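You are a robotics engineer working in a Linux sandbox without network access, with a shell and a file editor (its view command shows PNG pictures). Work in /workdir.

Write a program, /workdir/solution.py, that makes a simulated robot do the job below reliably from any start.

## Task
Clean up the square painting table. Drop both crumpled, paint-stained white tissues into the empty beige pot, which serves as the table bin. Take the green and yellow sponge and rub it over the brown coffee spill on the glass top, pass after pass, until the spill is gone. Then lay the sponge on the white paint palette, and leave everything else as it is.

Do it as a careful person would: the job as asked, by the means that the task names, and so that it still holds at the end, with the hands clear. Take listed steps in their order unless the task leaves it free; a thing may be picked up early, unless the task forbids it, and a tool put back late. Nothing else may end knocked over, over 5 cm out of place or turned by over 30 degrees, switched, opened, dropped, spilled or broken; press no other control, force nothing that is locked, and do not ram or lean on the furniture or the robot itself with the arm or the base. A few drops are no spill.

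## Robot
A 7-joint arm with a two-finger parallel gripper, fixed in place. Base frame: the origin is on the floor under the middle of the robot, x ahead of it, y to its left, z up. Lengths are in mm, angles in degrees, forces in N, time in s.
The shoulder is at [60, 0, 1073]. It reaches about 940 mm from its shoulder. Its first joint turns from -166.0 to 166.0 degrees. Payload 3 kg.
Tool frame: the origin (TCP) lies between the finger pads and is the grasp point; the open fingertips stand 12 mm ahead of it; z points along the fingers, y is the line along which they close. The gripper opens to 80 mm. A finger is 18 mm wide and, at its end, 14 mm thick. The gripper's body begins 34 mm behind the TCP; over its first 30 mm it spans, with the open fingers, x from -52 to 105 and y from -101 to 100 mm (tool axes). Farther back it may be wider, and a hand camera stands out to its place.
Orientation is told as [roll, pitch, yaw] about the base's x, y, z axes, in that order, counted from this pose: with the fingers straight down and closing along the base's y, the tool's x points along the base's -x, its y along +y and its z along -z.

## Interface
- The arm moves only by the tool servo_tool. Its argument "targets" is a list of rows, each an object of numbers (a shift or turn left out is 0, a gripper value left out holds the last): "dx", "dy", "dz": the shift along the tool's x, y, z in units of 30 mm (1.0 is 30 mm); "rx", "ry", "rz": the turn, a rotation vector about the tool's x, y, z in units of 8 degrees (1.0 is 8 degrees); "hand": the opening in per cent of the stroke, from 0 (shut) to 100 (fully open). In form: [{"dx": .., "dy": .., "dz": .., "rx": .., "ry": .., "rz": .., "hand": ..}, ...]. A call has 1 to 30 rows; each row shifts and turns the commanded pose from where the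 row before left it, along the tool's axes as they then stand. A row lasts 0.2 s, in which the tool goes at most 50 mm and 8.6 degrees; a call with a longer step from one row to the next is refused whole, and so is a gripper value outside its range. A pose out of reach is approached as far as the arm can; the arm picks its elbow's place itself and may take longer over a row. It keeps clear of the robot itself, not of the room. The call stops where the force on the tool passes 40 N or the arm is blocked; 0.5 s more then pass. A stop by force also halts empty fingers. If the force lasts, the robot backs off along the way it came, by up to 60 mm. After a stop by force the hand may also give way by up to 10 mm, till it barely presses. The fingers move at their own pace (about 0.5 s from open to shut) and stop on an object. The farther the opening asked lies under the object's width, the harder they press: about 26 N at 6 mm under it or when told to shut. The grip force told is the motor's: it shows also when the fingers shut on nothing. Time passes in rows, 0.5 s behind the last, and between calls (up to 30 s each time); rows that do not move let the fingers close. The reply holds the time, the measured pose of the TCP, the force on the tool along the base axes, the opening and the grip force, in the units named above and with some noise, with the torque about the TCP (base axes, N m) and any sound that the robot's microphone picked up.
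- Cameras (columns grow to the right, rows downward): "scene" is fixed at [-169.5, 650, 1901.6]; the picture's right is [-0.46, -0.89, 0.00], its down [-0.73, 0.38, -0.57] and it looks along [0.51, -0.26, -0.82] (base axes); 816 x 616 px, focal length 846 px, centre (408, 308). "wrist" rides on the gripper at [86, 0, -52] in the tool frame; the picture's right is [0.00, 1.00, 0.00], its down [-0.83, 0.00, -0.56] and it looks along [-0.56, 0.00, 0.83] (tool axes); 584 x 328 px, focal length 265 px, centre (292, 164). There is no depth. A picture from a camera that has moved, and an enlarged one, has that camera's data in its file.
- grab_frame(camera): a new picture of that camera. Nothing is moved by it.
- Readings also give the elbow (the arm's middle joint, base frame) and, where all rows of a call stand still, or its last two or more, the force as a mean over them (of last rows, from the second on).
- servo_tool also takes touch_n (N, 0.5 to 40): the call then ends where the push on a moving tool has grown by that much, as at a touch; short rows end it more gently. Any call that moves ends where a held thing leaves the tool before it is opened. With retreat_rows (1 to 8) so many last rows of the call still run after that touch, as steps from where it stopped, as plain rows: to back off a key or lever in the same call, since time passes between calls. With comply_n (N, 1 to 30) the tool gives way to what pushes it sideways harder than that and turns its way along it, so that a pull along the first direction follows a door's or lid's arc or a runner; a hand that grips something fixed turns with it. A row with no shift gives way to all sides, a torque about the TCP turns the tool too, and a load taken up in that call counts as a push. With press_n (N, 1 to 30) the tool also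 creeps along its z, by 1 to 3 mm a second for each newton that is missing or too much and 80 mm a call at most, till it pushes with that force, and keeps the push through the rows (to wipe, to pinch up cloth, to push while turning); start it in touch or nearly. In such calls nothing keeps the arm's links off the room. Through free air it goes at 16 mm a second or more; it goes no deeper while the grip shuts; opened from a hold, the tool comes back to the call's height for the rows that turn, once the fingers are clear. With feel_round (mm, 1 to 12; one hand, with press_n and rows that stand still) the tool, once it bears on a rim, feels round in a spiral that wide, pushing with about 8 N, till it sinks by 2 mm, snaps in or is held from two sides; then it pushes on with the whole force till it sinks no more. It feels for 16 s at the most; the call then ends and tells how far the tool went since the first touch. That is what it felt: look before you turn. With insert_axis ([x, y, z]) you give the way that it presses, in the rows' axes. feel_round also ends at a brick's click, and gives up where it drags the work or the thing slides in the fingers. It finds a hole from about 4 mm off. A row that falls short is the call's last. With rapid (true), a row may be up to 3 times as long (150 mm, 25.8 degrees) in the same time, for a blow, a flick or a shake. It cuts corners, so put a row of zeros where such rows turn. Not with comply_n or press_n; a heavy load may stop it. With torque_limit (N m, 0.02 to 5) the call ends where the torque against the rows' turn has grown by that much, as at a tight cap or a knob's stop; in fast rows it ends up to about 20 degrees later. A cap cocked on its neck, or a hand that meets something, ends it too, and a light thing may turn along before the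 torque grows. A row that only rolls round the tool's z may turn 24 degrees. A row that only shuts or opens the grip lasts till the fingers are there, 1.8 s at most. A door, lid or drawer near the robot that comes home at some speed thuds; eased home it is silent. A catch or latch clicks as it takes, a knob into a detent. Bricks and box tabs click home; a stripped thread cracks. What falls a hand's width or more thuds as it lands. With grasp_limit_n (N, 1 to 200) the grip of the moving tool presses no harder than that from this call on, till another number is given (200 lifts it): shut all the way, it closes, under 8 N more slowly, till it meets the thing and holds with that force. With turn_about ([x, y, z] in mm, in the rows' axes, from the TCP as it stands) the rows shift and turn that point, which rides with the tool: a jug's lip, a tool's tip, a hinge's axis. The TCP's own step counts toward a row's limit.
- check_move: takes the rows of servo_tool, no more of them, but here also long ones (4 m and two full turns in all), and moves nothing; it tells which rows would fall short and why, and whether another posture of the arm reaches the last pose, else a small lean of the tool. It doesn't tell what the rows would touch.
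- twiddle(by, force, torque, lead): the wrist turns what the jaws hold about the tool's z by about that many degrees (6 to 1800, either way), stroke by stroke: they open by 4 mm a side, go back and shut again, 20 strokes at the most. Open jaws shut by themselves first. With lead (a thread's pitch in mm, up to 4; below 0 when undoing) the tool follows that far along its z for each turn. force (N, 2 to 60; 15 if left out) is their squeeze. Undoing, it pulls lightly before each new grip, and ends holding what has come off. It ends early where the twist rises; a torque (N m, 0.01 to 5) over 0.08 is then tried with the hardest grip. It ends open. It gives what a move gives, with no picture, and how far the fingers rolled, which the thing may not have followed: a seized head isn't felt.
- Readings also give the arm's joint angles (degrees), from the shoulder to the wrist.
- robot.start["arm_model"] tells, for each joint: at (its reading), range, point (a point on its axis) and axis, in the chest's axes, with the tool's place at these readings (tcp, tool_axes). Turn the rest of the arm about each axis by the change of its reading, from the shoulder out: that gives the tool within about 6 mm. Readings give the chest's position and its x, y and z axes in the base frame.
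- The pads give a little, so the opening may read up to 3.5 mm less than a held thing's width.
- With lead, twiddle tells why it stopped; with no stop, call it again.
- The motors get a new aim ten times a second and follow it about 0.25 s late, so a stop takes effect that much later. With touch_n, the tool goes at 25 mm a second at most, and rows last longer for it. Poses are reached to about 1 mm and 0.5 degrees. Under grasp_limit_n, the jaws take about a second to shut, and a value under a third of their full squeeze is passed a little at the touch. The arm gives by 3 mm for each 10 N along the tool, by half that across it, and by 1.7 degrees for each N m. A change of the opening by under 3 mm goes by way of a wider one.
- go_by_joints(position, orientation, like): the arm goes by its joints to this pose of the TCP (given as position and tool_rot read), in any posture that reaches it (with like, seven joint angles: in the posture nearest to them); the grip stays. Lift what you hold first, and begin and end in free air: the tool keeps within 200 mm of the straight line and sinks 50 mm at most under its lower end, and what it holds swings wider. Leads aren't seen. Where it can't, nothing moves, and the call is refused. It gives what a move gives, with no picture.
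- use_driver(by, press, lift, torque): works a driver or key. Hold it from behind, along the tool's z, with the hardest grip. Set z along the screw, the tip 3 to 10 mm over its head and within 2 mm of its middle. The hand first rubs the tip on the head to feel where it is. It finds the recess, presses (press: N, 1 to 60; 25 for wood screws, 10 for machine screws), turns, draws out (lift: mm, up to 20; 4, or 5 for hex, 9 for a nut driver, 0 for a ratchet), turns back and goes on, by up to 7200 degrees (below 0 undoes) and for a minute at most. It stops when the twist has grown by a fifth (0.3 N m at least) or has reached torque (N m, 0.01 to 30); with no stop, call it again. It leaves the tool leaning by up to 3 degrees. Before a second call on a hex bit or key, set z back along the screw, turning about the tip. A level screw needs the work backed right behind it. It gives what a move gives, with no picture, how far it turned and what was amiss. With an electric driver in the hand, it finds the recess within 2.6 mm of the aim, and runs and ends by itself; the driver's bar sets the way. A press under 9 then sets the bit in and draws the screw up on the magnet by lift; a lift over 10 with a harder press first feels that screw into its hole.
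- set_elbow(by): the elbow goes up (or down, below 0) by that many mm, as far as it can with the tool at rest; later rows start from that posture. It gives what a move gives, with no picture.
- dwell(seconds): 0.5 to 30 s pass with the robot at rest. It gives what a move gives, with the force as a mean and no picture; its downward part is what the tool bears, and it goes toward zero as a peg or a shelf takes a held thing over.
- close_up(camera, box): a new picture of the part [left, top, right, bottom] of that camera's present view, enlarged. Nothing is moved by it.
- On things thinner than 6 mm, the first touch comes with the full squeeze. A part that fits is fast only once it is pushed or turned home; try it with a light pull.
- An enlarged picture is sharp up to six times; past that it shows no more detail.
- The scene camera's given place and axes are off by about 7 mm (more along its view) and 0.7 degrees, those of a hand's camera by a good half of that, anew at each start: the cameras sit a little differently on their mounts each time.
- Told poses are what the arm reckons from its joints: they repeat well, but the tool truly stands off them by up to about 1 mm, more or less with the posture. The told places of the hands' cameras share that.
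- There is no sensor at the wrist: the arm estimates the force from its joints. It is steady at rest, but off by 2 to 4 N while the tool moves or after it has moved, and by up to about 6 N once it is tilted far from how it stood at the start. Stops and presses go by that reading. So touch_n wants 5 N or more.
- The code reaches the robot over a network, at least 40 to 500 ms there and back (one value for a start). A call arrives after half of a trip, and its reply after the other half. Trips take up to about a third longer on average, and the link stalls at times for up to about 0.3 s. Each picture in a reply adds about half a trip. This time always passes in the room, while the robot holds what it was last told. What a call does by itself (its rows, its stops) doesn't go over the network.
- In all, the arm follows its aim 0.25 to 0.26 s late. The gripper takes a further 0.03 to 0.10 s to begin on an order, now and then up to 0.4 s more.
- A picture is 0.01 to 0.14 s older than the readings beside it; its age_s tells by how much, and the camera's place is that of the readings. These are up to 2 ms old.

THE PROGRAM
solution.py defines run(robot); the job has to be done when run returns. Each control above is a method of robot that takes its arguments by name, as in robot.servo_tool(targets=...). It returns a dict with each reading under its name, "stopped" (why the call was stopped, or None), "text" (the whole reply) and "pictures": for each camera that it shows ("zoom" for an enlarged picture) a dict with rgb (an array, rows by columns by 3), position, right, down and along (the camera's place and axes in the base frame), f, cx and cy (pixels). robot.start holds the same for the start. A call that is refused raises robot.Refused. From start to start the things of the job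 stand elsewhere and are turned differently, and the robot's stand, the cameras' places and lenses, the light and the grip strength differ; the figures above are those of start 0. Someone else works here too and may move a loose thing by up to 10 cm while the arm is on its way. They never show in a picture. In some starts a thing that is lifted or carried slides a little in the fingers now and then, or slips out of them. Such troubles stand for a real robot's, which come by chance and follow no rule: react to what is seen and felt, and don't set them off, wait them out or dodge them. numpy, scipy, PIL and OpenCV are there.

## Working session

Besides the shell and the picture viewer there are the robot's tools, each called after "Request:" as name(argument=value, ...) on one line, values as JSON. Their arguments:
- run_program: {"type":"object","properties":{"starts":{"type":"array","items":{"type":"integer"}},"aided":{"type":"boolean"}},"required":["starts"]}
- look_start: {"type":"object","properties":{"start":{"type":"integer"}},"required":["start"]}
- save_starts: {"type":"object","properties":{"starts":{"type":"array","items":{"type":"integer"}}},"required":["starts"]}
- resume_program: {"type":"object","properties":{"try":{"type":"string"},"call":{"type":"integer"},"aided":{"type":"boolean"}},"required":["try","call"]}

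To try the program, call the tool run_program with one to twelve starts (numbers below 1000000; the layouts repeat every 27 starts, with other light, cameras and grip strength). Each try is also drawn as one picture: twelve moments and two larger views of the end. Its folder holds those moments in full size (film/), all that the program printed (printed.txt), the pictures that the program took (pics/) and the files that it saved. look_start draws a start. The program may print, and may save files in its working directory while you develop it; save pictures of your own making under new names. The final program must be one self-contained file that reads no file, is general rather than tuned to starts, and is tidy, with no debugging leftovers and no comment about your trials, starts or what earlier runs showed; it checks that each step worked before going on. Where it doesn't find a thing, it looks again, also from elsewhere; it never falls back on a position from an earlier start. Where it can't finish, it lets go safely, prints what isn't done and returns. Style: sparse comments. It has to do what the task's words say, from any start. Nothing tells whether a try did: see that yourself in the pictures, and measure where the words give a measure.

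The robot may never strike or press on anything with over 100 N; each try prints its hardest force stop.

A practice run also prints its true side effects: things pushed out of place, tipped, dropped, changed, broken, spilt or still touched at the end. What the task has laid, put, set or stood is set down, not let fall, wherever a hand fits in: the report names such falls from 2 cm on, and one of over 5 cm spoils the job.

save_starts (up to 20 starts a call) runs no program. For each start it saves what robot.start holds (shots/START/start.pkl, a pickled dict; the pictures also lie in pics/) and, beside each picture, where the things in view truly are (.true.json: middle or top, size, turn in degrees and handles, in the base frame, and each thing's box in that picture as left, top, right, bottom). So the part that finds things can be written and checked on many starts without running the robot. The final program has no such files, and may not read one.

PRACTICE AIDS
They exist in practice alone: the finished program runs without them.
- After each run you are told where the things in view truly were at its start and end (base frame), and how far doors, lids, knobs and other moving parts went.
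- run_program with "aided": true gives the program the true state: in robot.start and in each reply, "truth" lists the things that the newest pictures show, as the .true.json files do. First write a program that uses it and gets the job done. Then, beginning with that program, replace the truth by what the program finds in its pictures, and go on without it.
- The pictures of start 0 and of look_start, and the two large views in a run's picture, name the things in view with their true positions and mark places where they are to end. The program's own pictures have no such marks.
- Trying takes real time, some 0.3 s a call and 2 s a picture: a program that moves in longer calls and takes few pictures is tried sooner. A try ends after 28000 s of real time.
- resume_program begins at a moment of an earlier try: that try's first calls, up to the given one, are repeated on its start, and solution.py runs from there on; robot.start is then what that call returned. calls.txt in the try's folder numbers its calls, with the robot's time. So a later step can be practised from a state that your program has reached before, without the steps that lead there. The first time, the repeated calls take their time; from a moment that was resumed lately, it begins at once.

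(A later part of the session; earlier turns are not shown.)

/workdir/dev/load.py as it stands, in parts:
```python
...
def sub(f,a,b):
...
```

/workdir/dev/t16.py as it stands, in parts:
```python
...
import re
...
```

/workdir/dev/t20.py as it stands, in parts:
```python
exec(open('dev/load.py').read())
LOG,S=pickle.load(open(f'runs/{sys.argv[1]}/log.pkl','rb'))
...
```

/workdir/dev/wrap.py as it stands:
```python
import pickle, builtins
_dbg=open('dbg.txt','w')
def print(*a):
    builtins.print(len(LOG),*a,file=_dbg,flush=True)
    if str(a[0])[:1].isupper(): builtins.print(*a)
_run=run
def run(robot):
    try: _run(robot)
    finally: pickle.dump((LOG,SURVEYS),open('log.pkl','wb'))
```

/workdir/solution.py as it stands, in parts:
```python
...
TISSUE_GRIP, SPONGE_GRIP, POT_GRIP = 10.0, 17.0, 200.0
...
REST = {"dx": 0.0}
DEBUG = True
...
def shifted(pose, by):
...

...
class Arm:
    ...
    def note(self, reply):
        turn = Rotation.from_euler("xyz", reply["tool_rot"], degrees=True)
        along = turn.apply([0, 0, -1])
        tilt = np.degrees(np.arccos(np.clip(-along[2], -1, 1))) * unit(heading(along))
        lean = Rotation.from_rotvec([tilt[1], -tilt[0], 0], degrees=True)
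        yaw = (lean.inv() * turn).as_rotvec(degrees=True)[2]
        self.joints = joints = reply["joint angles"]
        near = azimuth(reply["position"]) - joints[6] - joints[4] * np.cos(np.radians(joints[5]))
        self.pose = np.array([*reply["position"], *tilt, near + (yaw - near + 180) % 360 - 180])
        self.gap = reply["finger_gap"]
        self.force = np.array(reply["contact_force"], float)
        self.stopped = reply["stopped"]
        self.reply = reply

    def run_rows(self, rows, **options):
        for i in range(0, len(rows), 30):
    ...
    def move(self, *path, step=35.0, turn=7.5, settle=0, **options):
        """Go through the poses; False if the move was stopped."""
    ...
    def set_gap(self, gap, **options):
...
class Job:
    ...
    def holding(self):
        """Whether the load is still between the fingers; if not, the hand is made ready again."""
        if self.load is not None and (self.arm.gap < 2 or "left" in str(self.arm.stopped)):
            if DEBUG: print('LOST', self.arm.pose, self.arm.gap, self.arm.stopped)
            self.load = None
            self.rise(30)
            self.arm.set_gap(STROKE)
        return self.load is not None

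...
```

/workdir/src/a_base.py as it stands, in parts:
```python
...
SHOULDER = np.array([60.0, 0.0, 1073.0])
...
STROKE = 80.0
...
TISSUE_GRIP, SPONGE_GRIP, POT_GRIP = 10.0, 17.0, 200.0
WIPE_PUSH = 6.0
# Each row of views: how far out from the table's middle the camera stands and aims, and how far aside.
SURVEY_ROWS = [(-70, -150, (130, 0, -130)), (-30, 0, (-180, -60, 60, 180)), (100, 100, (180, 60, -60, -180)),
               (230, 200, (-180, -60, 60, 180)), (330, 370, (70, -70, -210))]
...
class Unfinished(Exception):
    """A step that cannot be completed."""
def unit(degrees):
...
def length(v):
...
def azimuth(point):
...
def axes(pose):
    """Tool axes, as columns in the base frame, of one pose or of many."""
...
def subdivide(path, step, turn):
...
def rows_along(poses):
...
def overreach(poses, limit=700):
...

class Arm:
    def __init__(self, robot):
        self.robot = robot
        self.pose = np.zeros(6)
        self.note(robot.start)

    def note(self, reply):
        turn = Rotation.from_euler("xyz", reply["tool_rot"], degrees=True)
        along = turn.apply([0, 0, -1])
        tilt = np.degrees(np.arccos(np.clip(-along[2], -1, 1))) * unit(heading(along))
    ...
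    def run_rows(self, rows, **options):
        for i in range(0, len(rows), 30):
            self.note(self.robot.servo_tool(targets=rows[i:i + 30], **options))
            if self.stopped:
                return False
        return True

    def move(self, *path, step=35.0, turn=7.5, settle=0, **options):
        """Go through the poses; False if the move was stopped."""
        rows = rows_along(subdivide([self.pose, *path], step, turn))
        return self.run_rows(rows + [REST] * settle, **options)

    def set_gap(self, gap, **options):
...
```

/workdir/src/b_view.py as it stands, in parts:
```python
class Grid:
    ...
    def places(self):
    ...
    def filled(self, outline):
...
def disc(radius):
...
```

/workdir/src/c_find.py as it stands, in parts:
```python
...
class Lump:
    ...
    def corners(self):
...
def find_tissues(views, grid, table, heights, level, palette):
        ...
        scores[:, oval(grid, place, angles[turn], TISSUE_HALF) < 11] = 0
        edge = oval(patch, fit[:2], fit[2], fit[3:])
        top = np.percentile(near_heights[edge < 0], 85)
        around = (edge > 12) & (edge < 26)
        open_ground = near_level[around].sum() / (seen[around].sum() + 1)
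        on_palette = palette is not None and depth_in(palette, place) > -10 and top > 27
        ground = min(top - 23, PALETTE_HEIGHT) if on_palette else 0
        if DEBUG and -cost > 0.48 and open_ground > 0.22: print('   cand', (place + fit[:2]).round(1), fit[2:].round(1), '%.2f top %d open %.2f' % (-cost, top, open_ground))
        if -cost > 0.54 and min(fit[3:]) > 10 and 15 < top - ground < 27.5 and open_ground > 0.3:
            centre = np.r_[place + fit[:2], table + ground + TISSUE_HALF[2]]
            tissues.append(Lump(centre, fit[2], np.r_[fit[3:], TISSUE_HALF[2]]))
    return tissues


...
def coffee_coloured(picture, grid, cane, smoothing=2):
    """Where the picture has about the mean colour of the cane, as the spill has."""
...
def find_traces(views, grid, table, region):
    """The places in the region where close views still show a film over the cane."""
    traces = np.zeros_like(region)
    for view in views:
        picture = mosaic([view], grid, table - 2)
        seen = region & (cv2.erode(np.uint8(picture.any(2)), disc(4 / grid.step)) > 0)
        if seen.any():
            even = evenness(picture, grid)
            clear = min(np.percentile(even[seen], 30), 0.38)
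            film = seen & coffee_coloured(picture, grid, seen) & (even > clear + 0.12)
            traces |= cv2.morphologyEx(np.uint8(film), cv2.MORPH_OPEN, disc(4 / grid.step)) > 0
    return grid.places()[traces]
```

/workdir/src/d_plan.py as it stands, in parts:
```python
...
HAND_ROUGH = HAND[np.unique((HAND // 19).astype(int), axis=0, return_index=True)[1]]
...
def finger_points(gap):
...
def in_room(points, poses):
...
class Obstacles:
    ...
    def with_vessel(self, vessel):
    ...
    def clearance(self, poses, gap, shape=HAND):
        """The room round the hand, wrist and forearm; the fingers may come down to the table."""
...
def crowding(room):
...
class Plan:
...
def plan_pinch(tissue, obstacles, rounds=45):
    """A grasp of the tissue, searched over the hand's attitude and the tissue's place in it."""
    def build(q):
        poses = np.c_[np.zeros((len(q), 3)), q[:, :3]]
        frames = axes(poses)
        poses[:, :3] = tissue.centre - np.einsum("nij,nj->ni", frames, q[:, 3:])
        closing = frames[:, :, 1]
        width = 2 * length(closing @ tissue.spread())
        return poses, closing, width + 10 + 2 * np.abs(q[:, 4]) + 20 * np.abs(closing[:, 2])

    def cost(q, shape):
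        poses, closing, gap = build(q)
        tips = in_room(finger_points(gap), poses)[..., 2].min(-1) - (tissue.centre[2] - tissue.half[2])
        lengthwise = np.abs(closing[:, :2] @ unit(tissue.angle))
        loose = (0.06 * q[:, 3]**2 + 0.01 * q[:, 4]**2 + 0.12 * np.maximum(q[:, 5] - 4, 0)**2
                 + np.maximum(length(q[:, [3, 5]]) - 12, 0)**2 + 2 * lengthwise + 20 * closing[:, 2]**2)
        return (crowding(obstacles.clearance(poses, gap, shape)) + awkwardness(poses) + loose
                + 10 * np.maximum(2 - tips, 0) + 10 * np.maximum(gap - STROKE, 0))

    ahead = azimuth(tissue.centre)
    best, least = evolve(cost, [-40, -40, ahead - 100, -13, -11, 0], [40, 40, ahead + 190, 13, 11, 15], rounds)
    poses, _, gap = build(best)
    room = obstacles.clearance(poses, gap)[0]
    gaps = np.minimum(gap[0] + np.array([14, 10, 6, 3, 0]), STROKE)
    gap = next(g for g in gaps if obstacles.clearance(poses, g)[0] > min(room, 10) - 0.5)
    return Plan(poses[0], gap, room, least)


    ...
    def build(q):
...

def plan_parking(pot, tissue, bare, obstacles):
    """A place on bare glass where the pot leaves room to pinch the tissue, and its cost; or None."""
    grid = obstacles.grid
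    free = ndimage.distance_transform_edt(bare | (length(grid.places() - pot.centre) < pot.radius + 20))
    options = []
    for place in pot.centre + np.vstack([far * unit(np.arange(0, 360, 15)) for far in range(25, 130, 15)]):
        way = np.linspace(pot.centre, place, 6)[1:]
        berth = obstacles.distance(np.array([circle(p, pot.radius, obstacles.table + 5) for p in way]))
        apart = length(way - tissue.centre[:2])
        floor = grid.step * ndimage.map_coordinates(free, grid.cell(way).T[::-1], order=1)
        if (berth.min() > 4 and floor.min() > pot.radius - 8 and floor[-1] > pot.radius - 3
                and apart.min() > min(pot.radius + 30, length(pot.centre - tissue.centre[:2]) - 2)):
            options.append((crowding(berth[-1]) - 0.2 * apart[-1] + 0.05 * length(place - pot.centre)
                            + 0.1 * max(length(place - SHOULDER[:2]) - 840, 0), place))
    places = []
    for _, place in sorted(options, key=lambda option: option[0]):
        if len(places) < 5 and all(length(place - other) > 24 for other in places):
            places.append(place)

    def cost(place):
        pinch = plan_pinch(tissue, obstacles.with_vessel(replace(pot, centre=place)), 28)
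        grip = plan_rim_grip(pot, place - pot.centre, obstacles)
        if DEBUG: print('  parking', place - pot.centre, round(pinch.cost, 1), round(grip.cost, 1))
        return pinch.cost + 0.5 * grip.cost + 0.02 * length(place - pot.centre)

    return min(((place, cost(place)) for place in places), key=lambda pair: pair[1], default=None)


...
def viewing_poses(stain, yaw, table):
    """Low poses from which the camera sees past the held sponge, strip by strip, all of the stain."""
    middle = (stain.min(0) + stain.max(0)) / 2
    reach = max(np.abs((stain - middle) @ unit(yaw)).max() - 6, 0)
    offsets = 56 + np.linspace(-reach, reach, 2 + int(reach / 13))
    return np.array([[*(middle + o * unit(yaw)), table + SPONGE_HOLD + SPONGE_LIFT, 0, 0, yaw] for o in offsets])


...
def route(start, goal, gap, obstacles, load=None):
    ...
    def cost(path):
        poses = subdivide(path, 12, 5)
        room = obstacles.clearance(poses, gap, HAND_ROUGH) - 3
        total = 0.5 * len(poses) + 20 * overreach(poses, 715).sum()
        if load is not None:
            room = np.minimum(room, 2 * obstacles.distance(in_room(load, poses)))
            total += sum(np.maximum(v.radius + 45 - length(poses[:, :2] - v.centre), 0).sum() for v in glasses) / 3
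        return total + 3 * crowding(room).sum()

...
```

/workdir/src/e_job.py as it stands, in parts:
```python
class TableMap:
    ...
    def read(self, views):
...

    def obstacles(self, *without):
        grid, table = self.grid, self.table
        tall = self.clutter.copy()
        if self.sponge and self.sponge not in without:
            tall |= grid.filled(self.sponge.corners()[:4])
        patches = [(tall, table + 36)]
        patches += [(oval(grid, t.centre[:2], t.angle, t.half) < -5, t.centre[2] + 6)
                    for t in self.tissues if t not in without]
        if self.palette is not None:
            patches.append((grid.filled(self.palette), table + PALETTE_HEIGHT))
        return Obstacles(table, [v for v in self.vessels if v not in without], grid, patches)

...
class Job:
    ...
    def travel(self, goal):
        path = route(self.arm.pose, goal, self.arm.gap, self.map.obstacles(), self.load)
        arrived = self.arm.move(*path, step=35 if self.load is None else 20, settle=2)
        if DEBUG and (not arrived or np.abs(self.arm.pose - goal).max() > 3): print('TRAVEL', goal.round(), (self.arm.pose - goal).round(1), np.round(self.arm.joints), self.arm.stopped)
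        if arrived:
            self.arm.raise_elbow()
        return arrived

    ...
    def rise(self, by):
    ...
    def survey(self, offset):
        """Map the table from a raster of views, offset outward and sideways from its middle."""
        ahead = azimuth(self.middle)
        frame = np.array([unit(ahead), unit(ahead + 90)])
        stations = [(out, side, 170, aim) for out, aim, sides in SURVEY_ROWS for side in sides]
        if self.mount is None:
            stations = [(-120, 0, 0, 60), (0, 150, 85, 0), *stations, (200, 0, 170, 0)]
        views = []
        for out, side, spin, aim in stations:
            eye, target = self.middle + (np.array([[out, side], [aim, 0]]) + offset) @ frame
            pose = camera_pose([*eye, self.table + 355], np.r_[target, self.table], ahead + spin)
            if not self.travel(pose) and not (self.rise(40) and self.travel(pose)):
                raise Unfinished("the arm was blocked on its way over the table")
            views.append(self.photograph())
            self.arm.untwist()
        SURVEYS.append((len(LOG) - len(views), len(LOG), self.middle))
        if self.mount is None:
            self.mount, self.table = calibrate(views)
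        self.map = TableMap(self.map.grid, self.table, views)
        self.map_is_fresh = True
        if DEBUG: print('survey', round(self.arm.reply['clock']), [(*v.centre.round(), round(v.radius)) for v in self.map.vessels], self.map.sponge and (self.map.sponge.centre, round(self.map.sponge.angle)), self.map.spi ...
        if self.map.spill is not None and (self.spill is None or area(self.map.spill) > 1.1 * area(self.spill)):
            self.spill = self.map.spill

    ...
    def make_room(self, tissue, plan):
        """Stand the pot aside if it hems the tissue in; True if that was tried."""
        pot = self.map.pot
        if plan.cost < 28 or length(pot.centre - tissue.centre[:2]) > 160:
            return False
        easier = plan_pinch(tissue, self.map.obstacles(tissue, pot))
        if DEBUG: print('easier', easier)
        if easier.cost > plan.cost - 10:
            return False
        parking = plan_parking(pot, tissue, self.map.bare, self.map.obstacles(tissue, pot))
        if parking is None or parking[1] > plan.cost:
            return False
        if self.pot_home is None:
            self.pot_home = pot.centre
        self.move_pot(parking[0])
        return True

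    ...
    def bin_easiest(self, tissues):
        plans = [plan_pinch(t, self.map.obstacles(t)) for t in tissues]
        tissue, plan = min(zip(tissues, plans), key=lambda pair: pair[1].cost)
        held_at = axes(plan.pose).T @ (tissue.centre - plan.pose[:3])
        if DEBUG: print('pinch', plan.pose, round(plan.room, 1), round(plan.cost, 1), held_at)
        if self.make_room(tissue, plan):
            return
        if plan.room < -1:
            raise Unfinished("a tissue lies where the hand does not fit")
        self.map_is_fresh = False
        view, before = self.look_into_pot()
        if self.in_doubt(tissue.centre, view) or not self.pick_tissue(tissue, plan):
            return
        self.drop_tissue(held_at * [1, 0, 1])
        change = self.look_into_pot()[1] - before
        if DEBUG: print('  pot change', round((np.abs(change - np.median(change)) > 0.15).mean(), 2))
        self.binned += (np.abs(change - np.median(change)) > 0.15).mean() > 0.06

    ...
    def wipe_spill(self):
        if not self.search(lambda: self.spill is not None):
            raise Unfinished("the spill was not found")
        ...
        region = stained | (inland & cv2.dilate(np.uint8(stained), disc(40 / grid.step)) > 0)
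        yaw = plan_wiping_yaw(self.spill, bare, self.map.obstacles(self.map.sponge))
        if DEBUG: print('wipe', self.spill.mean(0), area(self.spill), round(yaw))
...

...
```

View /workdir/dev/a.png

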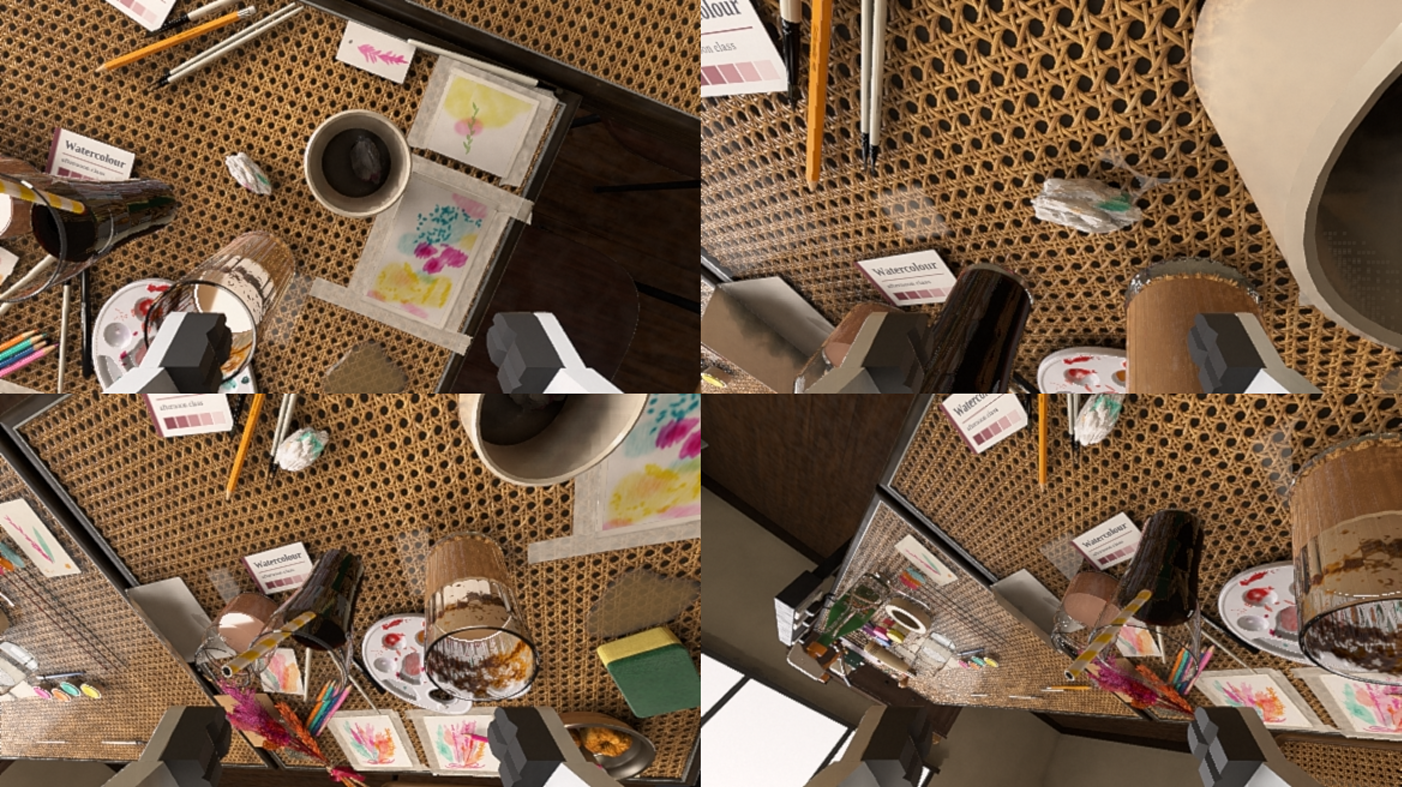

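```bash
cd /workdir && cat > dev/run_x.py <<'E'
def run(robot):
    a=Arm(robot)
    def show(tag):
        r=robot.grab_frame(camera='wrist')
        print(tag,a.pose,a.gap,a.force,[(t['centre'],t.get('turn'),t.get('size')) for t in r['truth'] if 'tissue' in t['name']])
    show('down')
    a.set_gap(0,grasp_limit_n=TISSUE_GRIP);show('shut')
    a.run_rows([REST]*5);show('wait')
    a.move(shifted(a.pose,[2,-1,20]),step=8);show('up20')
    a.move(shifted(a.pose,[4,-2,40]),step=8);show('up60')
    a.run_rows([REST]*20);show('wait')
E
cat src/*.py dev/run_x.py > solution.py
```

```text
(no output)
```

Request:
resume_program(try="010_start41", call=163, aided=true)

```text
start 41: the program ran to its end; ended at 300 s after 11 calls; force stops 0; side effects: tissue is still touched; picture: runs/012_start41/film.png
truly, at the start (base frame, mm): crumpled tissue middle [710.0, 512.0, 762.0]; brush pot middle [740.0, 425.0, 800.0], turned -90.0 degrees; crumpled tissue middle [583.0, 411.0, 763.0]; sponge middle [452.0, 305.0, 766.0]; used palette middle [475.0, 517.0, 754.0], turned -90.0 degrees; magenta pencil middle [333.0, 440.0, 780.0], turned 97.0 degrees; lentil doughnut middle [334.0, 391.0, 766.0]; chutney cup middle [286.0, 369.0, 771.0], turned -90.0 degrees; right tape on the unfinished painting middle [286.0, 464.0, 750.0], turned 0.0 degrees; steel bowl middle [317.0, 365.0, 766.0], turned -90.0 degrees; lentil doughnut middle [336.0, 340.0, 767.0]; unfinished bouquet painting middle [290.0, 519.0, 750.0], turned -90.0 degrees; top tape on the unfinished painting middle [373.0, 521.0, 751.0], turned -90.0 degrees; left tape on the unfinished painting middle [297.0, 575.0, 750.0], turned 0.0 degrees; bottom tape on the unfinished painting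 middle [207.0, 525.0, 751.0], turned -90.0 degrees; cream paper scrap middle [231.0, 345.0, 750.0], turned -81.0 degrees
truly, at the end (base frame, mm): crumpled tissue middle [712.0, 519.0, 813.0]; brush pot middle [759.0, 414.0, 800.0], turned -87.0 degrees; sponge middle [452.0, 305.0, 766.0]; used palette middle [475.0, 517.0, 754.0], turned -90.0 degrees; ribbed glass middle [620.0, 472.0, 821.0], turned -90.0 degrees; striped paper straw middle [655.0, 605.0, 852.0], turned -90.0 degrees; flared glass middle [640.0, 603.0, 824.0], turned -90.0 degrees; size two fine brush middle [817.0, 577.0, 752.0], turned 138.0 degrees; size zero fine brush middle [819.0, 584.0, 752.0], turned 138.0 degrees; left tape on the garden painting middle [703.0, 362.0, 750.0], turned 0.0 degrees; pencil middle [807.0, 628.0, 753.0], turned 131.0 degrees; size eight round brush middle [870.0, 580.0, 754.0], turned 133.0 degrees; class card middle [657.0, 675.0, 750.0], turned -89.0 degrees; garden painting middle [697.0, 307.0, 750.0], turned -90.0 degrees; bottom tape on the garden painting middle [615.0, 317.0, 751.0], turned -92.0 degrees; top tape on the garden painting middle [778.0, 291.0, 751.0], turned -91.0 degrees
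down [711.9 507.2 775.6   3.   11.2 160. ] 79.6 [ 0.4 -1.6 -0.2] [([710.0, 512.0, 762.0], None, None), ([765.0, 406.0, 767.0], None, None)]
shut [712.5 507.6 776.8   2.9  11.1 159.9] 6.8 [ 1.3 -2.6  2.4] [([710.0, 514.0, 759.0], None, None), ([765.0, 406.0, 767.0], None, None)]
wait [712.6 507.6 776.8   2.9  11.1 159.9] 1.1 [ 0.5 -2.9  1.6] [([710.0, 514.0, 759.0], None, None), ([765.0, 406.0, 767.0], None, None)]
up20 [714.  506.5 795.2   2.9  11.1 159.9] 0.9 [-0.5 -1.4 -0.1] [([715.0, 515.0, 773.0], None, None), ([765.0, 406.0, 767.0], None, None)]
up60 [718.2 504.  836.    2.9  11.1 159.9] 0.9 [ 1.5 -2.3 -1.9] [([713.0, 518.0, 813.0], None, None), ([765.0, 406.0, 767.0], None, None)]
wait [718.  504.2 835.7   2.9  11.1 159.9] 0.9 [ 2.3 -2.1 -2.1] [([712.0, 519.0, 813.0], None, None), ([765.0, 406.0, 767.0], None, None)]
```

```bash
cd /workdir && time python3 dev/t16.py 010_start42 010_start43 010_start56 010_start61
```

```text
real	0m25.364s
user	0m35.430s
sys	0m1.183s
```

View /workdir/dev/a.png

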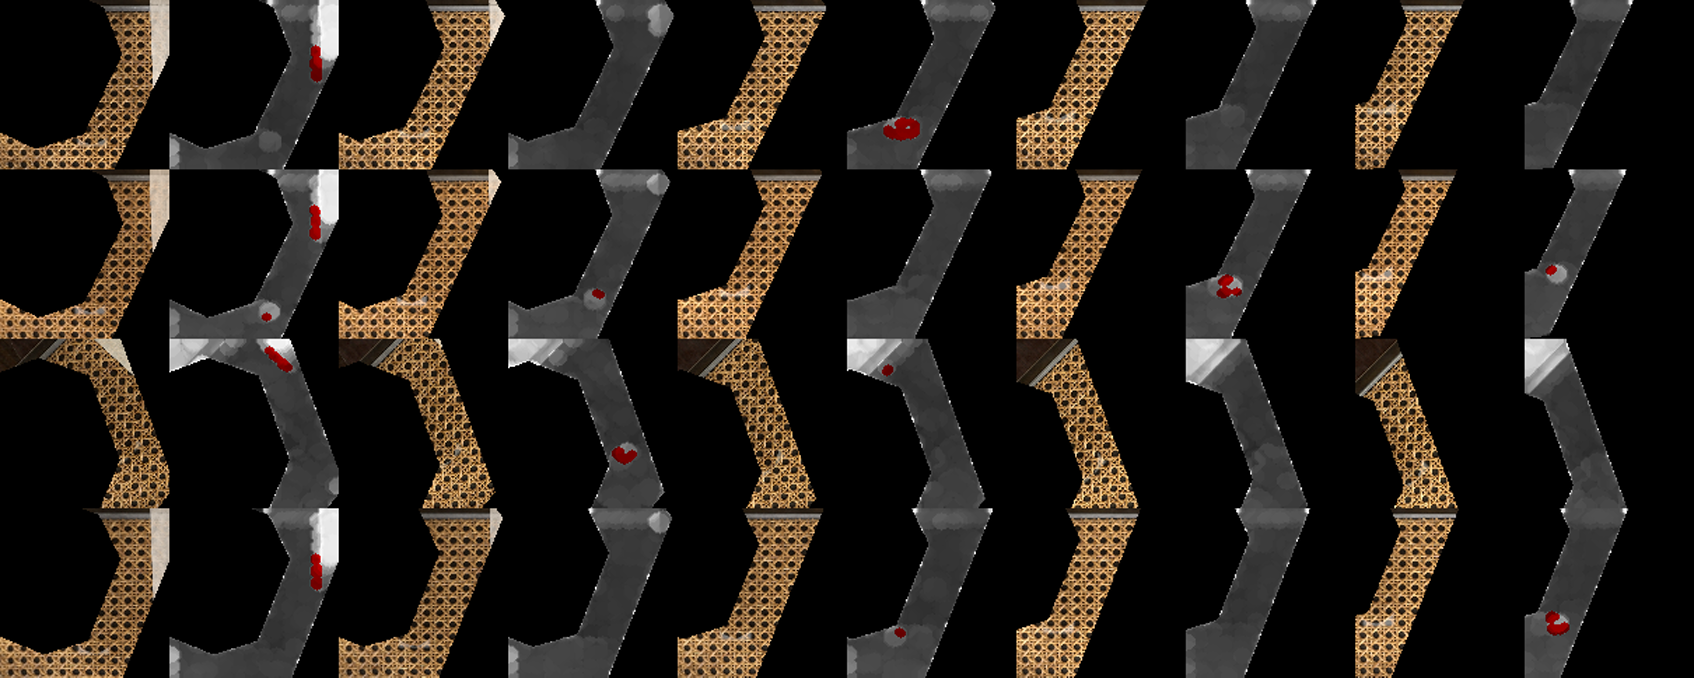

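```bash
cd /workdir && ls shots/0 shots/0/pics; python3 - <<'E'
import json,glob,numpy as np
for s in range(27):
    T={}
    for f in glob.glob(f'shots/{s}/pics/*.true.json'):
        d=json.load(open(f)); d=d if isinstance(d,list) else d.get('things',d)
        for t in d: T[(t['name'],tuple(t['centre']))]=t
    T=list(T.values())
    g=lambda n:[t for t in T if n in t['name']]
    if s==0: print(sorted({t['name'] for t in T})); print(g('sponge'))
    b=g('bowl'); p=g('palette')
    if not b: print(s,'no bowl'); continue
    a=np.radians(b[0].get('turn_deg',b[0].get('yaw',b[0].get('turn',-90)))+90)
    R=np.array([[np.cos(a),np.sin(a)],[-np.sin(a),np.cos(a)]])
    rel=lambda t:tuple((R@(np.array(t['centre'][:2])-b[0]['centre'][:2])+[317,315]).round().astype(int).tolist())
    print(s,b[0]['centre'][:2],round(np.degrees(a)),'sp',[rel(t) for t in g('sponge')],'pal',[rel(t) for t in p],'pot',[rel(t) for t in g('pot')],'tis',[rel(t) for t in g('tissue')])
E
```

```text
shots/0:
pics
start.pkl

shots/0/pics:
000_scene.json
000_scene.png
000_scene.true.json
000_wrist.json
000_wrist.png
000_wrist.true.json
['brush pot', 'crumpled tissue', 'lentil doughnut', 'sponge', 'used palette']
[{'name': 'sponge', 'centre': [385.0, 350.0, 766.0], 'corners': [[430.0, 320.0, 779.0], [430.0, 380.0, 753.0], [340.0, 380.0, 753.0], [340.0, 320.0, 753.0]], 'top_z': 782.0, 'box': [383, 350, 446, 419]}]
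0 no bowl
1 [317.0, 315.0] 0 sp [(435, 250)] pal [(475, 467)] pot [(757, 384)] tis [(573, 403), (583, 361)]
2 no bowl
3 [367.0, 315.0] 0 sp [(435, 250)] pal [(475, 467)] pot [(716, 401)] tis [(573, 403), (583, 361)]
4 [447.0, -1.0] -45 sp [(435, 249)] pal [(475, 467)] pot [(762, 384)] tis [(573, 403), (584, 361)]
5 [317.0, 365.0] 0 sp [(435, 250)] pal [(475, 467)] pot [(718, 407)] tis [(573, 403), (583, 361)]
6 [367.0, 365.0] 0 sp [(435, 250)] pal [(475, 467)] pot [(757, 377)] tis [(573, 403), (583, 361)]
7 [317.0, 315.0] 0 sp [(445, 237)] pal [(475, 467)] pot [(728, 406)] tis [(573, 403), (583, 361)]
8 no bowl
9 no bowl
10 no bowl
11 [267.0, 415.0] 0 sp [(435, 250)] pal [(475, 467)] pot [(777, 391)] tis [(573, 403), (583, 361)]
12 [367.0, 365.0] 0 sp [(435, 250)] pal [(475, 467)] pot [(730, 407)] tis [(573, 403), (583, 361)]
13 [367.0, 415.0] 0 sp [(435, 250)] pal [(475, 467)] pot [(727, 405)] tis [(573, 403), (583, 361)]
14 [317.0, 365.0] 0 sp [(452, 255)] pal [(475, 467)] pot [(740, 375)] tis [(711, 462), (583, 361)]
15 [317.0, 415.0] 0 sp [(435, 250)] pal [(475, 467)] pot [(800, 368)] tis [(573, 403), (583, 361)]
16 [317.0, 365.0] 0 sp [(435, 250)] pal [(475, 467)] pot [(773, 371)] tis [(692, 378), (583, 361)]
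17 [367.0, 415.0] 0 sp [(435, 250)] pal [(475, 467)] pot [(717, 411)] tis [(573, 403), (583, 361)]
18 no bowl
19 [365.0, -317.0] 270 sp [(439, 231)] pal [(475, 467)] pot [(740, 375)] tis [(573, 403), (583, 361)]
20 no bowl
21 no bowl
22 no bowl
23 [367.0, 365.0] 0 sp [(435, 250)] pal [(475, 467)] pot [(769, 378)] tis [(573, 403), (583, 361)]
24 [482.0, 34.0] -45 sp [(435, 251)] pal [(474, 468)] pot [(789, 379)] tis [(573, 404), (584, 361)]
25 no bowl
26 no bowl
```

```bash
cd /workdir && cat > dev/e1.py <<'E'
exec(open('dev/load.py').read())
sub('a','''class Arm:
''','''def within_reach(poses):
    """The poses, each drawn toward the robot as far as the arm needs to reach it."""
    poses = np.array(poses, float)
    for _ in range(4):
        poses[..., :2] -= overreach(poses, 716)[..., None] * unit(azimuth(poses))
    return poses


class Arm:
''')
sub('a','''            if self.stopped:
                return False
''','''            if self.stopped or "out of reach" in self.reply["text"]:
                return False
''')
sub('a','''        """Go through the poses; False if the move was stopped."""
        rows = rows_along(subdivide([self.pose, *path], step, turn))
        return self.run_rows(rows + [REST] * settle, **options)
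''','''        """Go through the poses; False if the move was cut short."""
        poses = within_reach(subdivide([self.pose, *path], step, turn))
        rows = rows_along(subdivide([self.pose, *poses[1:]], 48, 8))
        return self.run_rows(rows + [REST] * settle, **options)
''')
sub('d','''        poses = subdivide(path, 12, 5)
        room = obstacles.clearance(poses, gap, HAND_ROUGH) - 3
        total = 0.5 * len(poses) + 20 * overreach(poses, 715).sum()
''','''        poses = within_reach(subdivide(path, 12, 5))
        room = obstacles.clearance(poses, gap, HAND_ROUGH) - 3
        total = 0.5 * len(poses) + 0.3 * overreach(poses, 710).sum()
''')
sub('d','''        return poses, closing, width + 10 + 2 * np.abs(q[:, 4]) + 20 * np.abs(closing[:, 2])

    def cost(q, shape):
        poses, closing, gap = build(q)
        tips = in_room(finger_points(gap), poses)[..., 2].min(-1) - (tissue.centre[2] - tissue.half[2])
''','''        return poses, closing, width + 9 + 2 * np.abs(q[:, 4]) + 10 * np.abs(closing[:, 2])

    def tips(poses, gap):
        return in_room(finger_points(gap), poses)[..., 2].min(-1) - (tissue.centre[2] - tissue.half[2])

    def cost(q, shape):
        poses, closing, gap = build(q)
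''')
sub('d','''0.12 * np.maximum(q[:, 5] - 4, 0)**2''','''0.2 * np.maximum(q[:, 5] - 4, 0)**2''')
sub('d','''10 * np.maximum(2 - tips, 0)''','''10 * np.maximum(1.2 - tips(poses, gap), 0)''')
sub('d','''    gaps = np.minimum(gap[0] + np.array([14, 10, 6, 3, 0]), STROKE)
    gap = next(g for g in gaps if obstacles.clearance(poses, g)[0] > min(room, 10) - 0.5)
    return Plan(poses[0], gap, room, least)
''','''    wider = [g for g in np.minimum(gap[0] + np.array([3, 6, 10, 14]), STROKE)
             if obstacles.clearance(poses, g)[0] > min(room, 10) - 0.5 and tips(poses, g)[0] > 0.5]
    return Plan(poses[0], max(wider, default=gap[0]), room, least)
''')
sub('d','''def plan_parking(pot, tissue, bare, obstacles):
    """A place on bare glass where the pot leaves room to pinch the tissue, and its cost; or None."""
''','''def plan_parking(pot, tissue, wanted, bare, obstacles):
    """A place on bare glass where the pot leaves room for the wanted pinch, and its cost; or None."""
''')
sub('d','''            options.append((crowding(berth[-1]) - 0.2 * apart[-1] + 0.05 * length(place - pot.centre)
                            + 0.1 * max(length(place - SHOULDER[:2]) - 840, 0), place))
''','''            room = obstacles.with_vessel(replace(pot, centre=place)).clearance(wanted.pose, wanted.gap)
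            options.append((crowding(berth[-1]) + 0.3 * crowding(max(room, 0)) - 0.2 * apart[-1]
                            + 0.05 * length(place - pot.centre)
                            + 0.1 * max(length(place - SHOULDER[:2]) - 840, 0), place))
''')
sub('e','plan_parking(pot, tissue, self.map.bare','plan_parking(pot, tissue, easier, self.map.bare')
sub('c','''    """The places in the region where close views still show a film over the cane."""
    traces = np.zeros_like(region)
''','''    """The places in the region that every close view shows veiled; glare shifts from view to view."""
    veiled, clear = np.zeros_like(region), np.zeros_like(region)
''')
sub('c','''            clear = min(np.percentile(even[seen], 30), 0.38)
            film = seen & coffee_coloured(picture, grid, seen) & (even > clear + 0.12)
            traces |= cv2.morphologyEx(np.uint8(film), cv2.MORPH_OPEN, disc(4 / grid.step)) > 0
    return grid.places()[traces]
''','''            usual = min(np.percentile(even[seen], 30), 0.38)
            film = coffee_coloured(picture, grid, seen) & (even > usual + 0.12)
            veiled |= seen & film
            clear |= seen & ~film
    return grid.places()[cv2.morphologyEx(np.uint8(veiled & ~clear), cv2.MORPH_OPEN, disc(4 / grid.step)) > 0]
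''')
sub('d','''    offsets = 56 + np.linspace(-reach, reach, 2 + int(reach / 13))
''','''    offsets = 56 + np.linspace(reach, -reach, 3 + int(reach / 9))
''')
sub('c','-cost > 0.54 and','-cost > 0.58 and')
sub('e','''    def obstacles(self, *without):
        grid, table = self.grid, self.table
        tall = self.clutter.copy()
        if self.sponge and self.sponge not in without:
            tall |= grid.filled(self.sponge.corners()[:4])
        patches = [(tall, table + 36)]
''','''    def obstacles(self, *without, margin=0):
        """All but the named things; the margin allows for thin parts that stick out of the clutter."""
        grid, table = self.grid, self.table
        patches = [(cv2.dilate(np.uint8(self.clutter), disc(margin / grid.step)) > 0, table + 36 + 2 * margin)]
        if self.sponge and self.sponge not in without:
            patches.append((grid.filled(self.sponge.corners()[:4]), self.sponge.corners()[4, 2] + 4))
''')
sub('e','''self.arm.gap, self.map.obstacles(), self.load)
        arrived = self.arm.move(*path, step=35 if self.load is None else 20, settle=2)
''','''self.arm.gap, self.map.obstacles(margin=MARGIN), self.load)
        arrived = self.arm.move(*path, step=35 if self.load is None else 20, settle=2)
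''')
sub('e','self.map.obstacles(self.map.sponge))','self.map.obstacles(self.map.sponge, margin=MARGIN))')
sub('a','WIPE_PUSH = 6.0\n','WIPE_PUSH = 6.0\nMARGIN = 15.0\n')
E
python3 dev/e1.py; cat > dev/t19.py <<'E'
exec(open('dev/load.py').read())
for n in sys.argv[1:]:
  M=pickle.load(open(f'dev/map_{n}.pkl','rb'))
  for t in M.tissues:
    t0=time.time();p=plan_pinch(t,M.obstacles(t));print(n,p,axes(p.pose).T@(t.centre-p.pose[:3]),time.time()-t0)
    if p.cost<20: continue
    O=M.obstacles(t,M.pot);p=plan_pinch(t,O);print(p,axes(p.pose).T@(t.centre-p.pose[:3]))
    print(plan_parking(M.pot,t,p,M.bare,O),time.time()-t0)
E
python3 dev/t19.py 010_start41_1 010_start43_1 010_start61_1
```

```text
010_start41_1 Plan(pose=array([706.13, 507.25, 772.45,   4.31,   7.05, 156.67]), gap=75.98594375275141, room=-1.642120361328125, cost=68.39247166723226) [ 2.9  -1.27  9.41] 1.2561466693878174
Plan(pose=array([710.48, 505.64, 774.14,   0.51,  13.69, 150.51]), gap=66.30149165252561, room=8.722541809082031, cost=22.740009173556786) [-0.58  0.16 11.11]
  parking [ 53.13 -14.24] 39.8 0.7
  parking [ 21.65 -12.5 ] 33.2 0.0
  parking [-21.65 -12.5 ] 118.8 0.0
  parking [38.64 10.35] 59.0 0.7
  parking [12.5  21.65] 124.6 0.1
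(array([760.52, 414.62]), 33.672211405641804) 7.22784948348999
010_start43_1 Plan(pose=array([684.55, 408.74, 770.9 ,   7.43,   5.05, -14.41]), gap=80.0, room=2.170154571533203, cost=37.24057064919953) [-2.77 11.    9.27] 1.1487452983856201
Plan(pose=array([693.16, 417.8 , 767.14,  -4.88,  23.25,  99.99]), gap=54.36133679905774, room=24.55368423461914, cost=2.318621280442965) [-0.28  1.73  4.32]
  parking [ 29.76 111.08] 2.3 79.9
  parking [  0. 115.] 2.3 9.4
  parking [22.  82.1] 2.3 2.6
  parking [-29.76 111.08] 2.3 12.4
  parking [ 0. 70.] 2.7 1.4
(array([771.47, 491.42]), 4.733386743532103) 6.707721471786499
010_start61_1 Plan(pose=array([558.42, 394.33, 770.48,  29.52,  -2.36, -12.24]), gap=80.0, room=5.333915710449219, cost=26.940015215799203) [-3.23 11.   10.46] 1.1355464458465576
Plan(pose=array([558.42, 394.33, 770.48,  29.52,  -2.36, -12.24]), gap=80.0, room=5.333915710449219, cost=26.940015215799203) [-3.23 11.   10.46]
  parking [ 82.1 -22. ] 28.5 1.2
  parking [70.  0.] 28.5 1.1
  parking [ 60.62 -35.  ] 28.5 0.3
  parking [60.62 35.  ] 28.5 1.3
  parking [70.71 70.71] 28.5 3.8
(array([787.71, 372.  ]), 30.050829010078488) 6.612285137176514
```

```bash
cd /workdir && cat > dev/e2.py <<'E'
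exec(open('dev/load.py').read())
sub('e','''            if not self.travel(pose) and not (self.rise(40) and self.travel(pose)):
                raise Unfinished("the arm was blocked on its way over the table")
''','''            if not self.travel(pose):
                self.rise(40)
                if not self.travel(pose) and self.arm.stopped:
                    raise Unfinished("the arm was blocked on its way over the table")
''')
sub('e','''        if plan.room < -1:
            raise Unfinished("a tissue lies where the hand does not fit")
''','''        if plan.room < -1 or overreach(plan.pose, 720):
            raise Unfinished("a tissue lies where the hand cannot get at it")
''')
E
python3 dev/e2.py; grep -n "lifted\|sponge \|rubbed\|lay\|wipe" runs/010_start46/dbg.txt; grep -n . runs/010_start46/calls.txt | awk '{print $1,$2,$4}' | sed -n 150,215p | tr '\n' ';'
```

```text
10:23   lifted 7.2
21:45   lifted 5.6
28:65 wipe [ 317.7 -531.5] 5982.752494812012 104
29:65 sponge [ 280.6 -438.8  775.1    0.     0.    -9.5] 19.3 2.7
30:66   sponge shown 1.0
32:66   lifted 26.0
34:66   rubbed [-0.9 -0.8 -2.  -0.  -0.2  0.1] [-2.3  0.2  6.2] 26.4 None
35:70 lay [ 524.4 -475.9  784.1    0.     0.   104.3] 13.5 3.6
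150:150 273.9 grab_frame;151:151 276.2 servo_tool;152:152 276.3 grab_frame;153:153 278.6 servo_tool;154:154 278.7 grab_frame;155:155 281.1 servo_tool;156:156 281.2 grab_frame;157:157 283.5 servo_tool;158:158 283.6 grab_frame;159:159 286.0 servo_tool;160:160 286.1 grab_frame;161:161 288.4 servo_tool;162:162 288.6 grab_frame;163:163 290.9 servo_tool;164:164 291.0 grab_frame;165:165 293.3 servo_tool;166:166 293.5 grab_frame;167:167 295.8 servo_tool;168:168 295.9 grab_frame;169:169 298.2 servo_tool;170:170 298.4 grab_frame;171:171 310.4 servo_tool;172:172 310.6 grab_frame;173:173 313.2 servo_tool;174:174 315.3 servo_tool;175:175 318.4 servo_tool;176:176 319.8 servo_tool;177:177 324.9 servo_tool;178:178 326.5 servo_tool;179:179 327.9 servo_tool;180:180 334.6 servo_tool;181:181 341.2 servo_tool;182:182 347.9 servo_tool;183:183 354.5 servo_tool;184:184 361.1 servo_tool;185:185 363.7 servo_tool;186:186 365.2 servo_tool;187:187 367.4 servo_tool;188:188 367.5 grab_frame;189:189 369.5 servo_tool;190:190 369.6 grab_frame;191:191 371.7 servo_tool;192:192 371.8 grab_frame;193:193 373.9 servo_tool;194:194 374.0 grab_frame;195:195 379.3 servo_tool;196:196 379.4 grab_frame;197:197 381.4 servo_tool;198:198 383.1 servo_tool;199:199 384.7 servo_tool;200:200 386.4 servo_tool;201:201 388.2 servo_tool;202:202 392.0 servo_tool;203:203 393.0 set_elbow;204:204 393.1 grab_frame;205:205 394.9 go_by_joints;206:206 397.2 servo_tool;207:207 397.3 grab_frame;208:208 399.7 servo_tool;209:209 399.8 grab_frame;210:210 401.9 servo_tool;211:211 402.8 set_elbow;212:212 403.0 grab_frame;213:213 405.3 servo_tool;214:214 405.4 grab_frame;215:215 407.7 servo_tool;
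```

```bash
cd /workdir && cat > dev/run_x.py <<'E'
def run(robot):
    a=Arm(robot)
    def show(tag): print(tag,a.pose[:3],a.gap,a.reply['finger_force'],a.stopped,[k for k in a.reply if k not in robot.start])
    a.move(shifted(a.pose,[*(38*unit(a.pose[5])),14]))
    a.set_gap(0,grasp_limit_n=1);show('shut')
    a.run_rows([REST]*10);show('wait')
    a.move(shifted(a.pose,[0,0,25]),step=8);show('up')
    if not a.stopped: a.move(shifted(a.pose,[0,0,70]),step=45);show('up')
    if not a.stopped: a.run_rows([{'dz':-3},REST,{'dz':2},REST,{'dz':-2},REST,REST,REST,REST],rapid=True);show('shake')
    print(a.reply['text'][:500])
    a.run_rows([REST]*6);show('wait')
    for i in range(5): a.run_rows([REST]*10);show('wait')
E
cat src/*.py dev/run_x.py > solution.py
```

```text
(no output)
```

Request:
resume_program(try="010_start46", call=174)

```text
start 46: the program ran to its end; ended at 342 s after 12 calls; force stops 0; side effects: sponge is still touched; picture: runs/013_start46/film.png
truly, at the start (base frame, mm): crumpled tissue middle [453.0, -573.0, 762.0]; brush pot middle [425.0, -740.0, 800.0], turned 180.0 degrees; crumpled tissue middle [411.0, -583.0, 763.0]; sponge middle [281.0, -439.0, 766.0]; used palette middle [517.0, -475.0, 754.0], turned -180.0 degrees; magenta pencil middle [440.0, -333.0, 780.0], turned 7.0 degrees; chutney cup middle [369.0, -286.0, 771.0], turned 180.0 degrees; bottom tape on the unfinished painting middle [525.0, -207.0, 751.0], turned 180.0 degrees; cream paper scrap middle [345.0, -231.0, 750.0], turned -171.0 degrees; right tape on the unfinished painting middle [464.0, -286.0, 750.0], turned -90.0 degrees; lentil doughnut middle [391.0, -334.0, 766.0]; steel bowl middle [365.0, -317.0, 766.0], turned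 180.0 degrees; unfinished bouquet painting middle [519.0, -290.0, 750.0], turned 180.0 degrees; lentil doughnut middle [340.0, -336.0, 767.0]
truly, at the end (base frame, mm): brush pot middle [425.0, -740.0, 800.0], turned -180.0 degrees; sponge middle [283.0, -438.0, 944.0]; used palette middle [517.0, -475.0, 754.0], turned -180.0 degrees; lentil doughnut middle [340.0, -336.0, 767.0]; lentil doughnut middle [391.0, -334.0, 766.0]; magenta pencil middle [440.0, -333.0, 780.0], turned 7.0 degrees; steel bowl middle [365.0, -317.0, 766.0], turned 180.0 degrees; chutney cup middle [369.0, -286.0, 771.0], turned 180.0 degrees; bottom tape on the garden painting middle [317.0, -615.0, 751.0], turned 178.0 degrees; ribbed glass middle [472.0, -620.0, 821.0], turned -180.0 degrees; right tape on the unfinished painting middle [464.0, -286.0, 750.0], turned -90.0 degrees; cream paper scrap middle [345.0, -231.0, 750.0], turned -171.0 degrees; unfinished bouquet painting middle [519.0, -290.0, 750.0], turned 180.0 degrees; garden painting middle [307.0, -697.0, 750.0], turned 180.0 degrees; right tape on the garden painting middle [253.0, -696.0, 750.0], turned -90.0 degrees; left tape on the garden painting middle [362.0, -703.0, 750.0], turned -90.0 degrees
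shut [ 318.6 -444.6  789.2] 58.4 0.9 None ['mean force']
wait [ 318.6 -444.6  789.2] 58.4 1.0 None ['mean force']
up [ 318.2 -444.2  813. ] 58.4 0.9 None []
up [ 318.5 -444.3  883.5] 58.4 0.9 None []
shake [ 318.7 -444.5  973.8] 58.4 0.6 None ['mean force']
clock: 326.7
position: [318.7, -444.5, 973.8]
tool_rot: [0.2, 0.1, -9.5]
contact_force: [-0.6, 0.9, -0.2]
mean force: [-0.8, 0.99, 0.61]
wrist_torque: [0.02, -0.28, 0.24]
finger_gap: 58.4
finger_force: 0.6
joint angles: [-63.2, 1.7, 3.3, 131.9, -0.1, 46.5, -50.3]
elbow: [105.9, -80.1, 1386.0]
joints allow a turn about the tool's z of: [160.0, -150.0]
chest position: [0.1, -0.1, 1073.0]
chest axes: [[1.0, 0.0, 0.0], [0.0, 1.0, 0.0], [0.0, 0.0, 1.0]]
wait [ 318.7 -444.4  973.7] 58.4 0.7 None ['mean force']
wait [ 318.7 -444.4  973.7] 58.4 0.8 None ['mean force']
wait [ 318.7 -444.4  973.7] 58.4 0.2 None ['mean force']
wait [ 318.7 -444.4  973.7] 58.4 0.6 None ['mean force']
wait [ 318.7 -444.4  973.7] 58.4 0.7 None ['mean force']
wait [ 318.7 -444.4  973.7] 58.4 0.3 None ['mean force']
```

```bash
cd /workdir && n=$(grep grab_frame runs/010_start41/calls.txt | sed -n 44p | cut -d' ' -f1); sed -n "$n,$((n+8))p" runs/010_start41/calls.txt; cat > dev/run_x.py <<'E'
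def run(robot):
    a=Arm(robot)
    def show(tag): print(tag,a.pose[:3],a.gap,a.reply['finger_force'],a.stopped,[k for k in a.reply if k not in robot.start])
    show('start')
    a.set_gap(0,grasp_limit_n=200);show('shut')
    a.move(shifted(a.pose,[0,0,12]),step=8);show('up')
    a.run_rows([{'dz':-0.03}]*30,grasp_limit_n=1);show('weak')
    if not a.stopped: a.run_rows([{'dz':-1.5},REST,{'dz':1},REST,{'dz':-1},REST,REST,REST,REST],rapid=True);show('shake')
    print(a.reply['text'][:500])
    a.run_rows([REST]*6);show('wait')
    for i in range(5): a.run_rows([REST]*10);show('wait')
E
cat src/*.py dev/run_x.py > solution.py
```

```text
105 197.7 s grab_frame
106 203.0 s servo_tool
107 205.5 s servo_tool
108 207.5 s servo_tool
109 209.1 s servo_tool
110 211.0 s servo_tool
111 211.1 s grab_frame
112 212.1 s servo_tool
113 213.1 s servo_tool
```

Request:
resume_program(try="010_start41", call=108)

```text
start 41: the program ran to its end; ended at 234 s after 10 calls; force stops 0; side effects: brush pot was pushed out of place; brush pot is still touched; picture: runs/014_start41/film.png
truly, at the start (base frame, mm): crumpled tissue middle [710.0, 512.0, 762.0]; brush pot middle [740.0, 425.0, 800.0], turned -90.0 degrees; crumpled tissue middle [583.0, 411.0, 763.0]; sponge middle [452.0, 305.0, 766.0]; used palette middle [475.0, 517.0, 754.0], turned -90.0 degrees; magenta pencil middle [333.0, 440.0, 780.0], turned 97.0 degrees; lentil doughnut middle [334.0, 391.0, 766.0]; chutney cup middle [286.0, 369.0, 771.0], turned -90.0 degrees; right tape on the unfinished painting middle [286.0, 464.0, 750.0], turned 0.0 degrees; steel bowl middle [317.0, 365.0, 766.0], turned -90.0 degrees; lentil doughnut middle [336.0, 340.0, 767.0]; unfinished bouquet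 painting middle [290.0, 519.0, 750.0], turned -90.0 degrees; top tape on the unfinished painting middle [373.0, 521.0, 751.0], turned -90.0 degrees; left tape on the unfinished painting middle [297.0, 575.0, 750.0], turned 0.0 degrees; bottom tape on the unfinished painting middle [207.0, 525.0, 751.0], turned -90.0 degrees; cream paper scrap middle [231.0, 345.0, 750.0], turned -81.0 degrees
truly, at the end (base frame, mm): crumpled tissue middle [710.0, 512.0, 762.0]; brush pot middle [734.0, 413.0, 874.0], turned -86.0 degrees; sponge middle [452.0, 305.0, 766.0]; used palette middle [475.0, 517.0, 754.0], turned -90.0 degrees; left tape on the garden painting middle [703.0, 362.0, 750.0], turned 0.0 degrees; ribbed glass middle [620.0, 472.0, 821.0], turned -90.0 degrees; garden painting middle [697.0, 307.0, 750.0], turned -90.0 degrees; top tape on the garden painting middle [778.0, 291.0, 751.0], turned -91.0 degrees; left tape on the yellow painting middle [845.0, 362.0, 750.0], turned 0.0 degrees; bottom tape on the garden painting middle [615.0, 317.0, 751.0], turned -92.0 degrees; right tape on the garden painting middle [696.0, 253.0, 750.0], turned 0.0 degrees; striped paper straw middle [655.0, 605.0, 852.0], turned -90.0 degrees; flared glass middle [640.0, 603.0, 824.0], turned -90.0 degrees; size two fine brush middle [817.0, 577.0, 752.0], turned 138.0 degrees; size zero fine brush middle [819.0, 584.0, 752.0], turned 138.0 degrees; pencil middle [807.0, 628.0, 753.0], turned 131.0 degrees
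start [728.9 390.4 845.2] 26.8 0.1 None []
shut [728.6 389.9 845. ] 5.1 41.3 None ['mean force']
up [728.7 390.3 858.4] 5.1 40.7 None []
weak [728.4 390.3 884.3] 8.9 4.1 None []
shake [728.6 389.6 929. ] 9.7 4.2 None ['mean force']
clock: 219.0
position: [728.6, 389.6, 929.0]
tool_rot: [-0.2, 0.0, 165.3]
contact_force: [0.7, -2.1, -4.0]
mean force: [0.58, -1.73, -3.94]
wrist_torque: [0.15, -0.02, -0.09]
finger_gap: 9.7
finger_force: 4.2
joint angles: [24.2, 51.9, 10.1, 60.7, -8.4, 67.9, -131.7]
elbow: [327.0, 136.0, 1204.1]
joints allow a turn about the tool's z of: [270.0, -80.0]
chest position: [0.2, 0.1, 1072.8]
chest axes: [[1.0, 0.0, -0.0001], [0.0, 1.0, 0.0], [0.0001, 0.0, 1.0]]
wait [728.6 389.6 929. ] 9.7 3.6 None ['mean force']
wait [728.6 389.6 929. ] 9.7 3.5 None ['mean force']
wait [728.6 389.6 929. ] 9.7 4.1 None ['mean force']
wait [728.6 389.6 929. ] 9.7 3.7 None ['mean force']
wait [728.6 389.6 929. ] 9.7 4.5 None ['mean force']
wait [728.6 389.6 929. ] 9.7 4.2 None ['mean force']
```

```bash
cd /workdir && cat > dev/e3.py <<'E'
exec(open('dev/load.py').read())
sub('e','''        if self.load is not None and (self.arm.gap < 2 or "left" in str(self.arm.stopped)):
            if DEBUG: print('LOST', self.arm.pose, self.arm.gap, self.arm.stopped)
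''','''        stop = self.arm.stopped
        if self.load is not None and stop:
            self.arm.run_rows([REST] * 6)
        if self.load is not None and (self.arm.gap < 0.45 or "left" in str(stop)):
            if DEBUG: print('LOST', self.arm.pose, self.arm.gap, stop)
''')
sub('a','''        self.reply = reply
''','''        self.reply = reply
        if DEBUG and (self.stopped or 'out of reach' in reply['text']): print('Stop', self.stopped, self.pose, self.gap)
''')
E
python3 dev/e3.py; cat src/*.py dev/wrap.py > solution.py; python3 -c "
import pickle;d=pickle.load(open('shots/0/start.pkl','rb'));print(d.keys())"
```

```text
dict_keys(['stopped', 'text', 'clock', 'position', 'tool_rot', 'contact_force', 'wrist_torque', 'finger_gap', 'finger_force', 'joint angles', 'elbow', 'chest position', 'chest axes', 'pictures', 'arm_model'])
```

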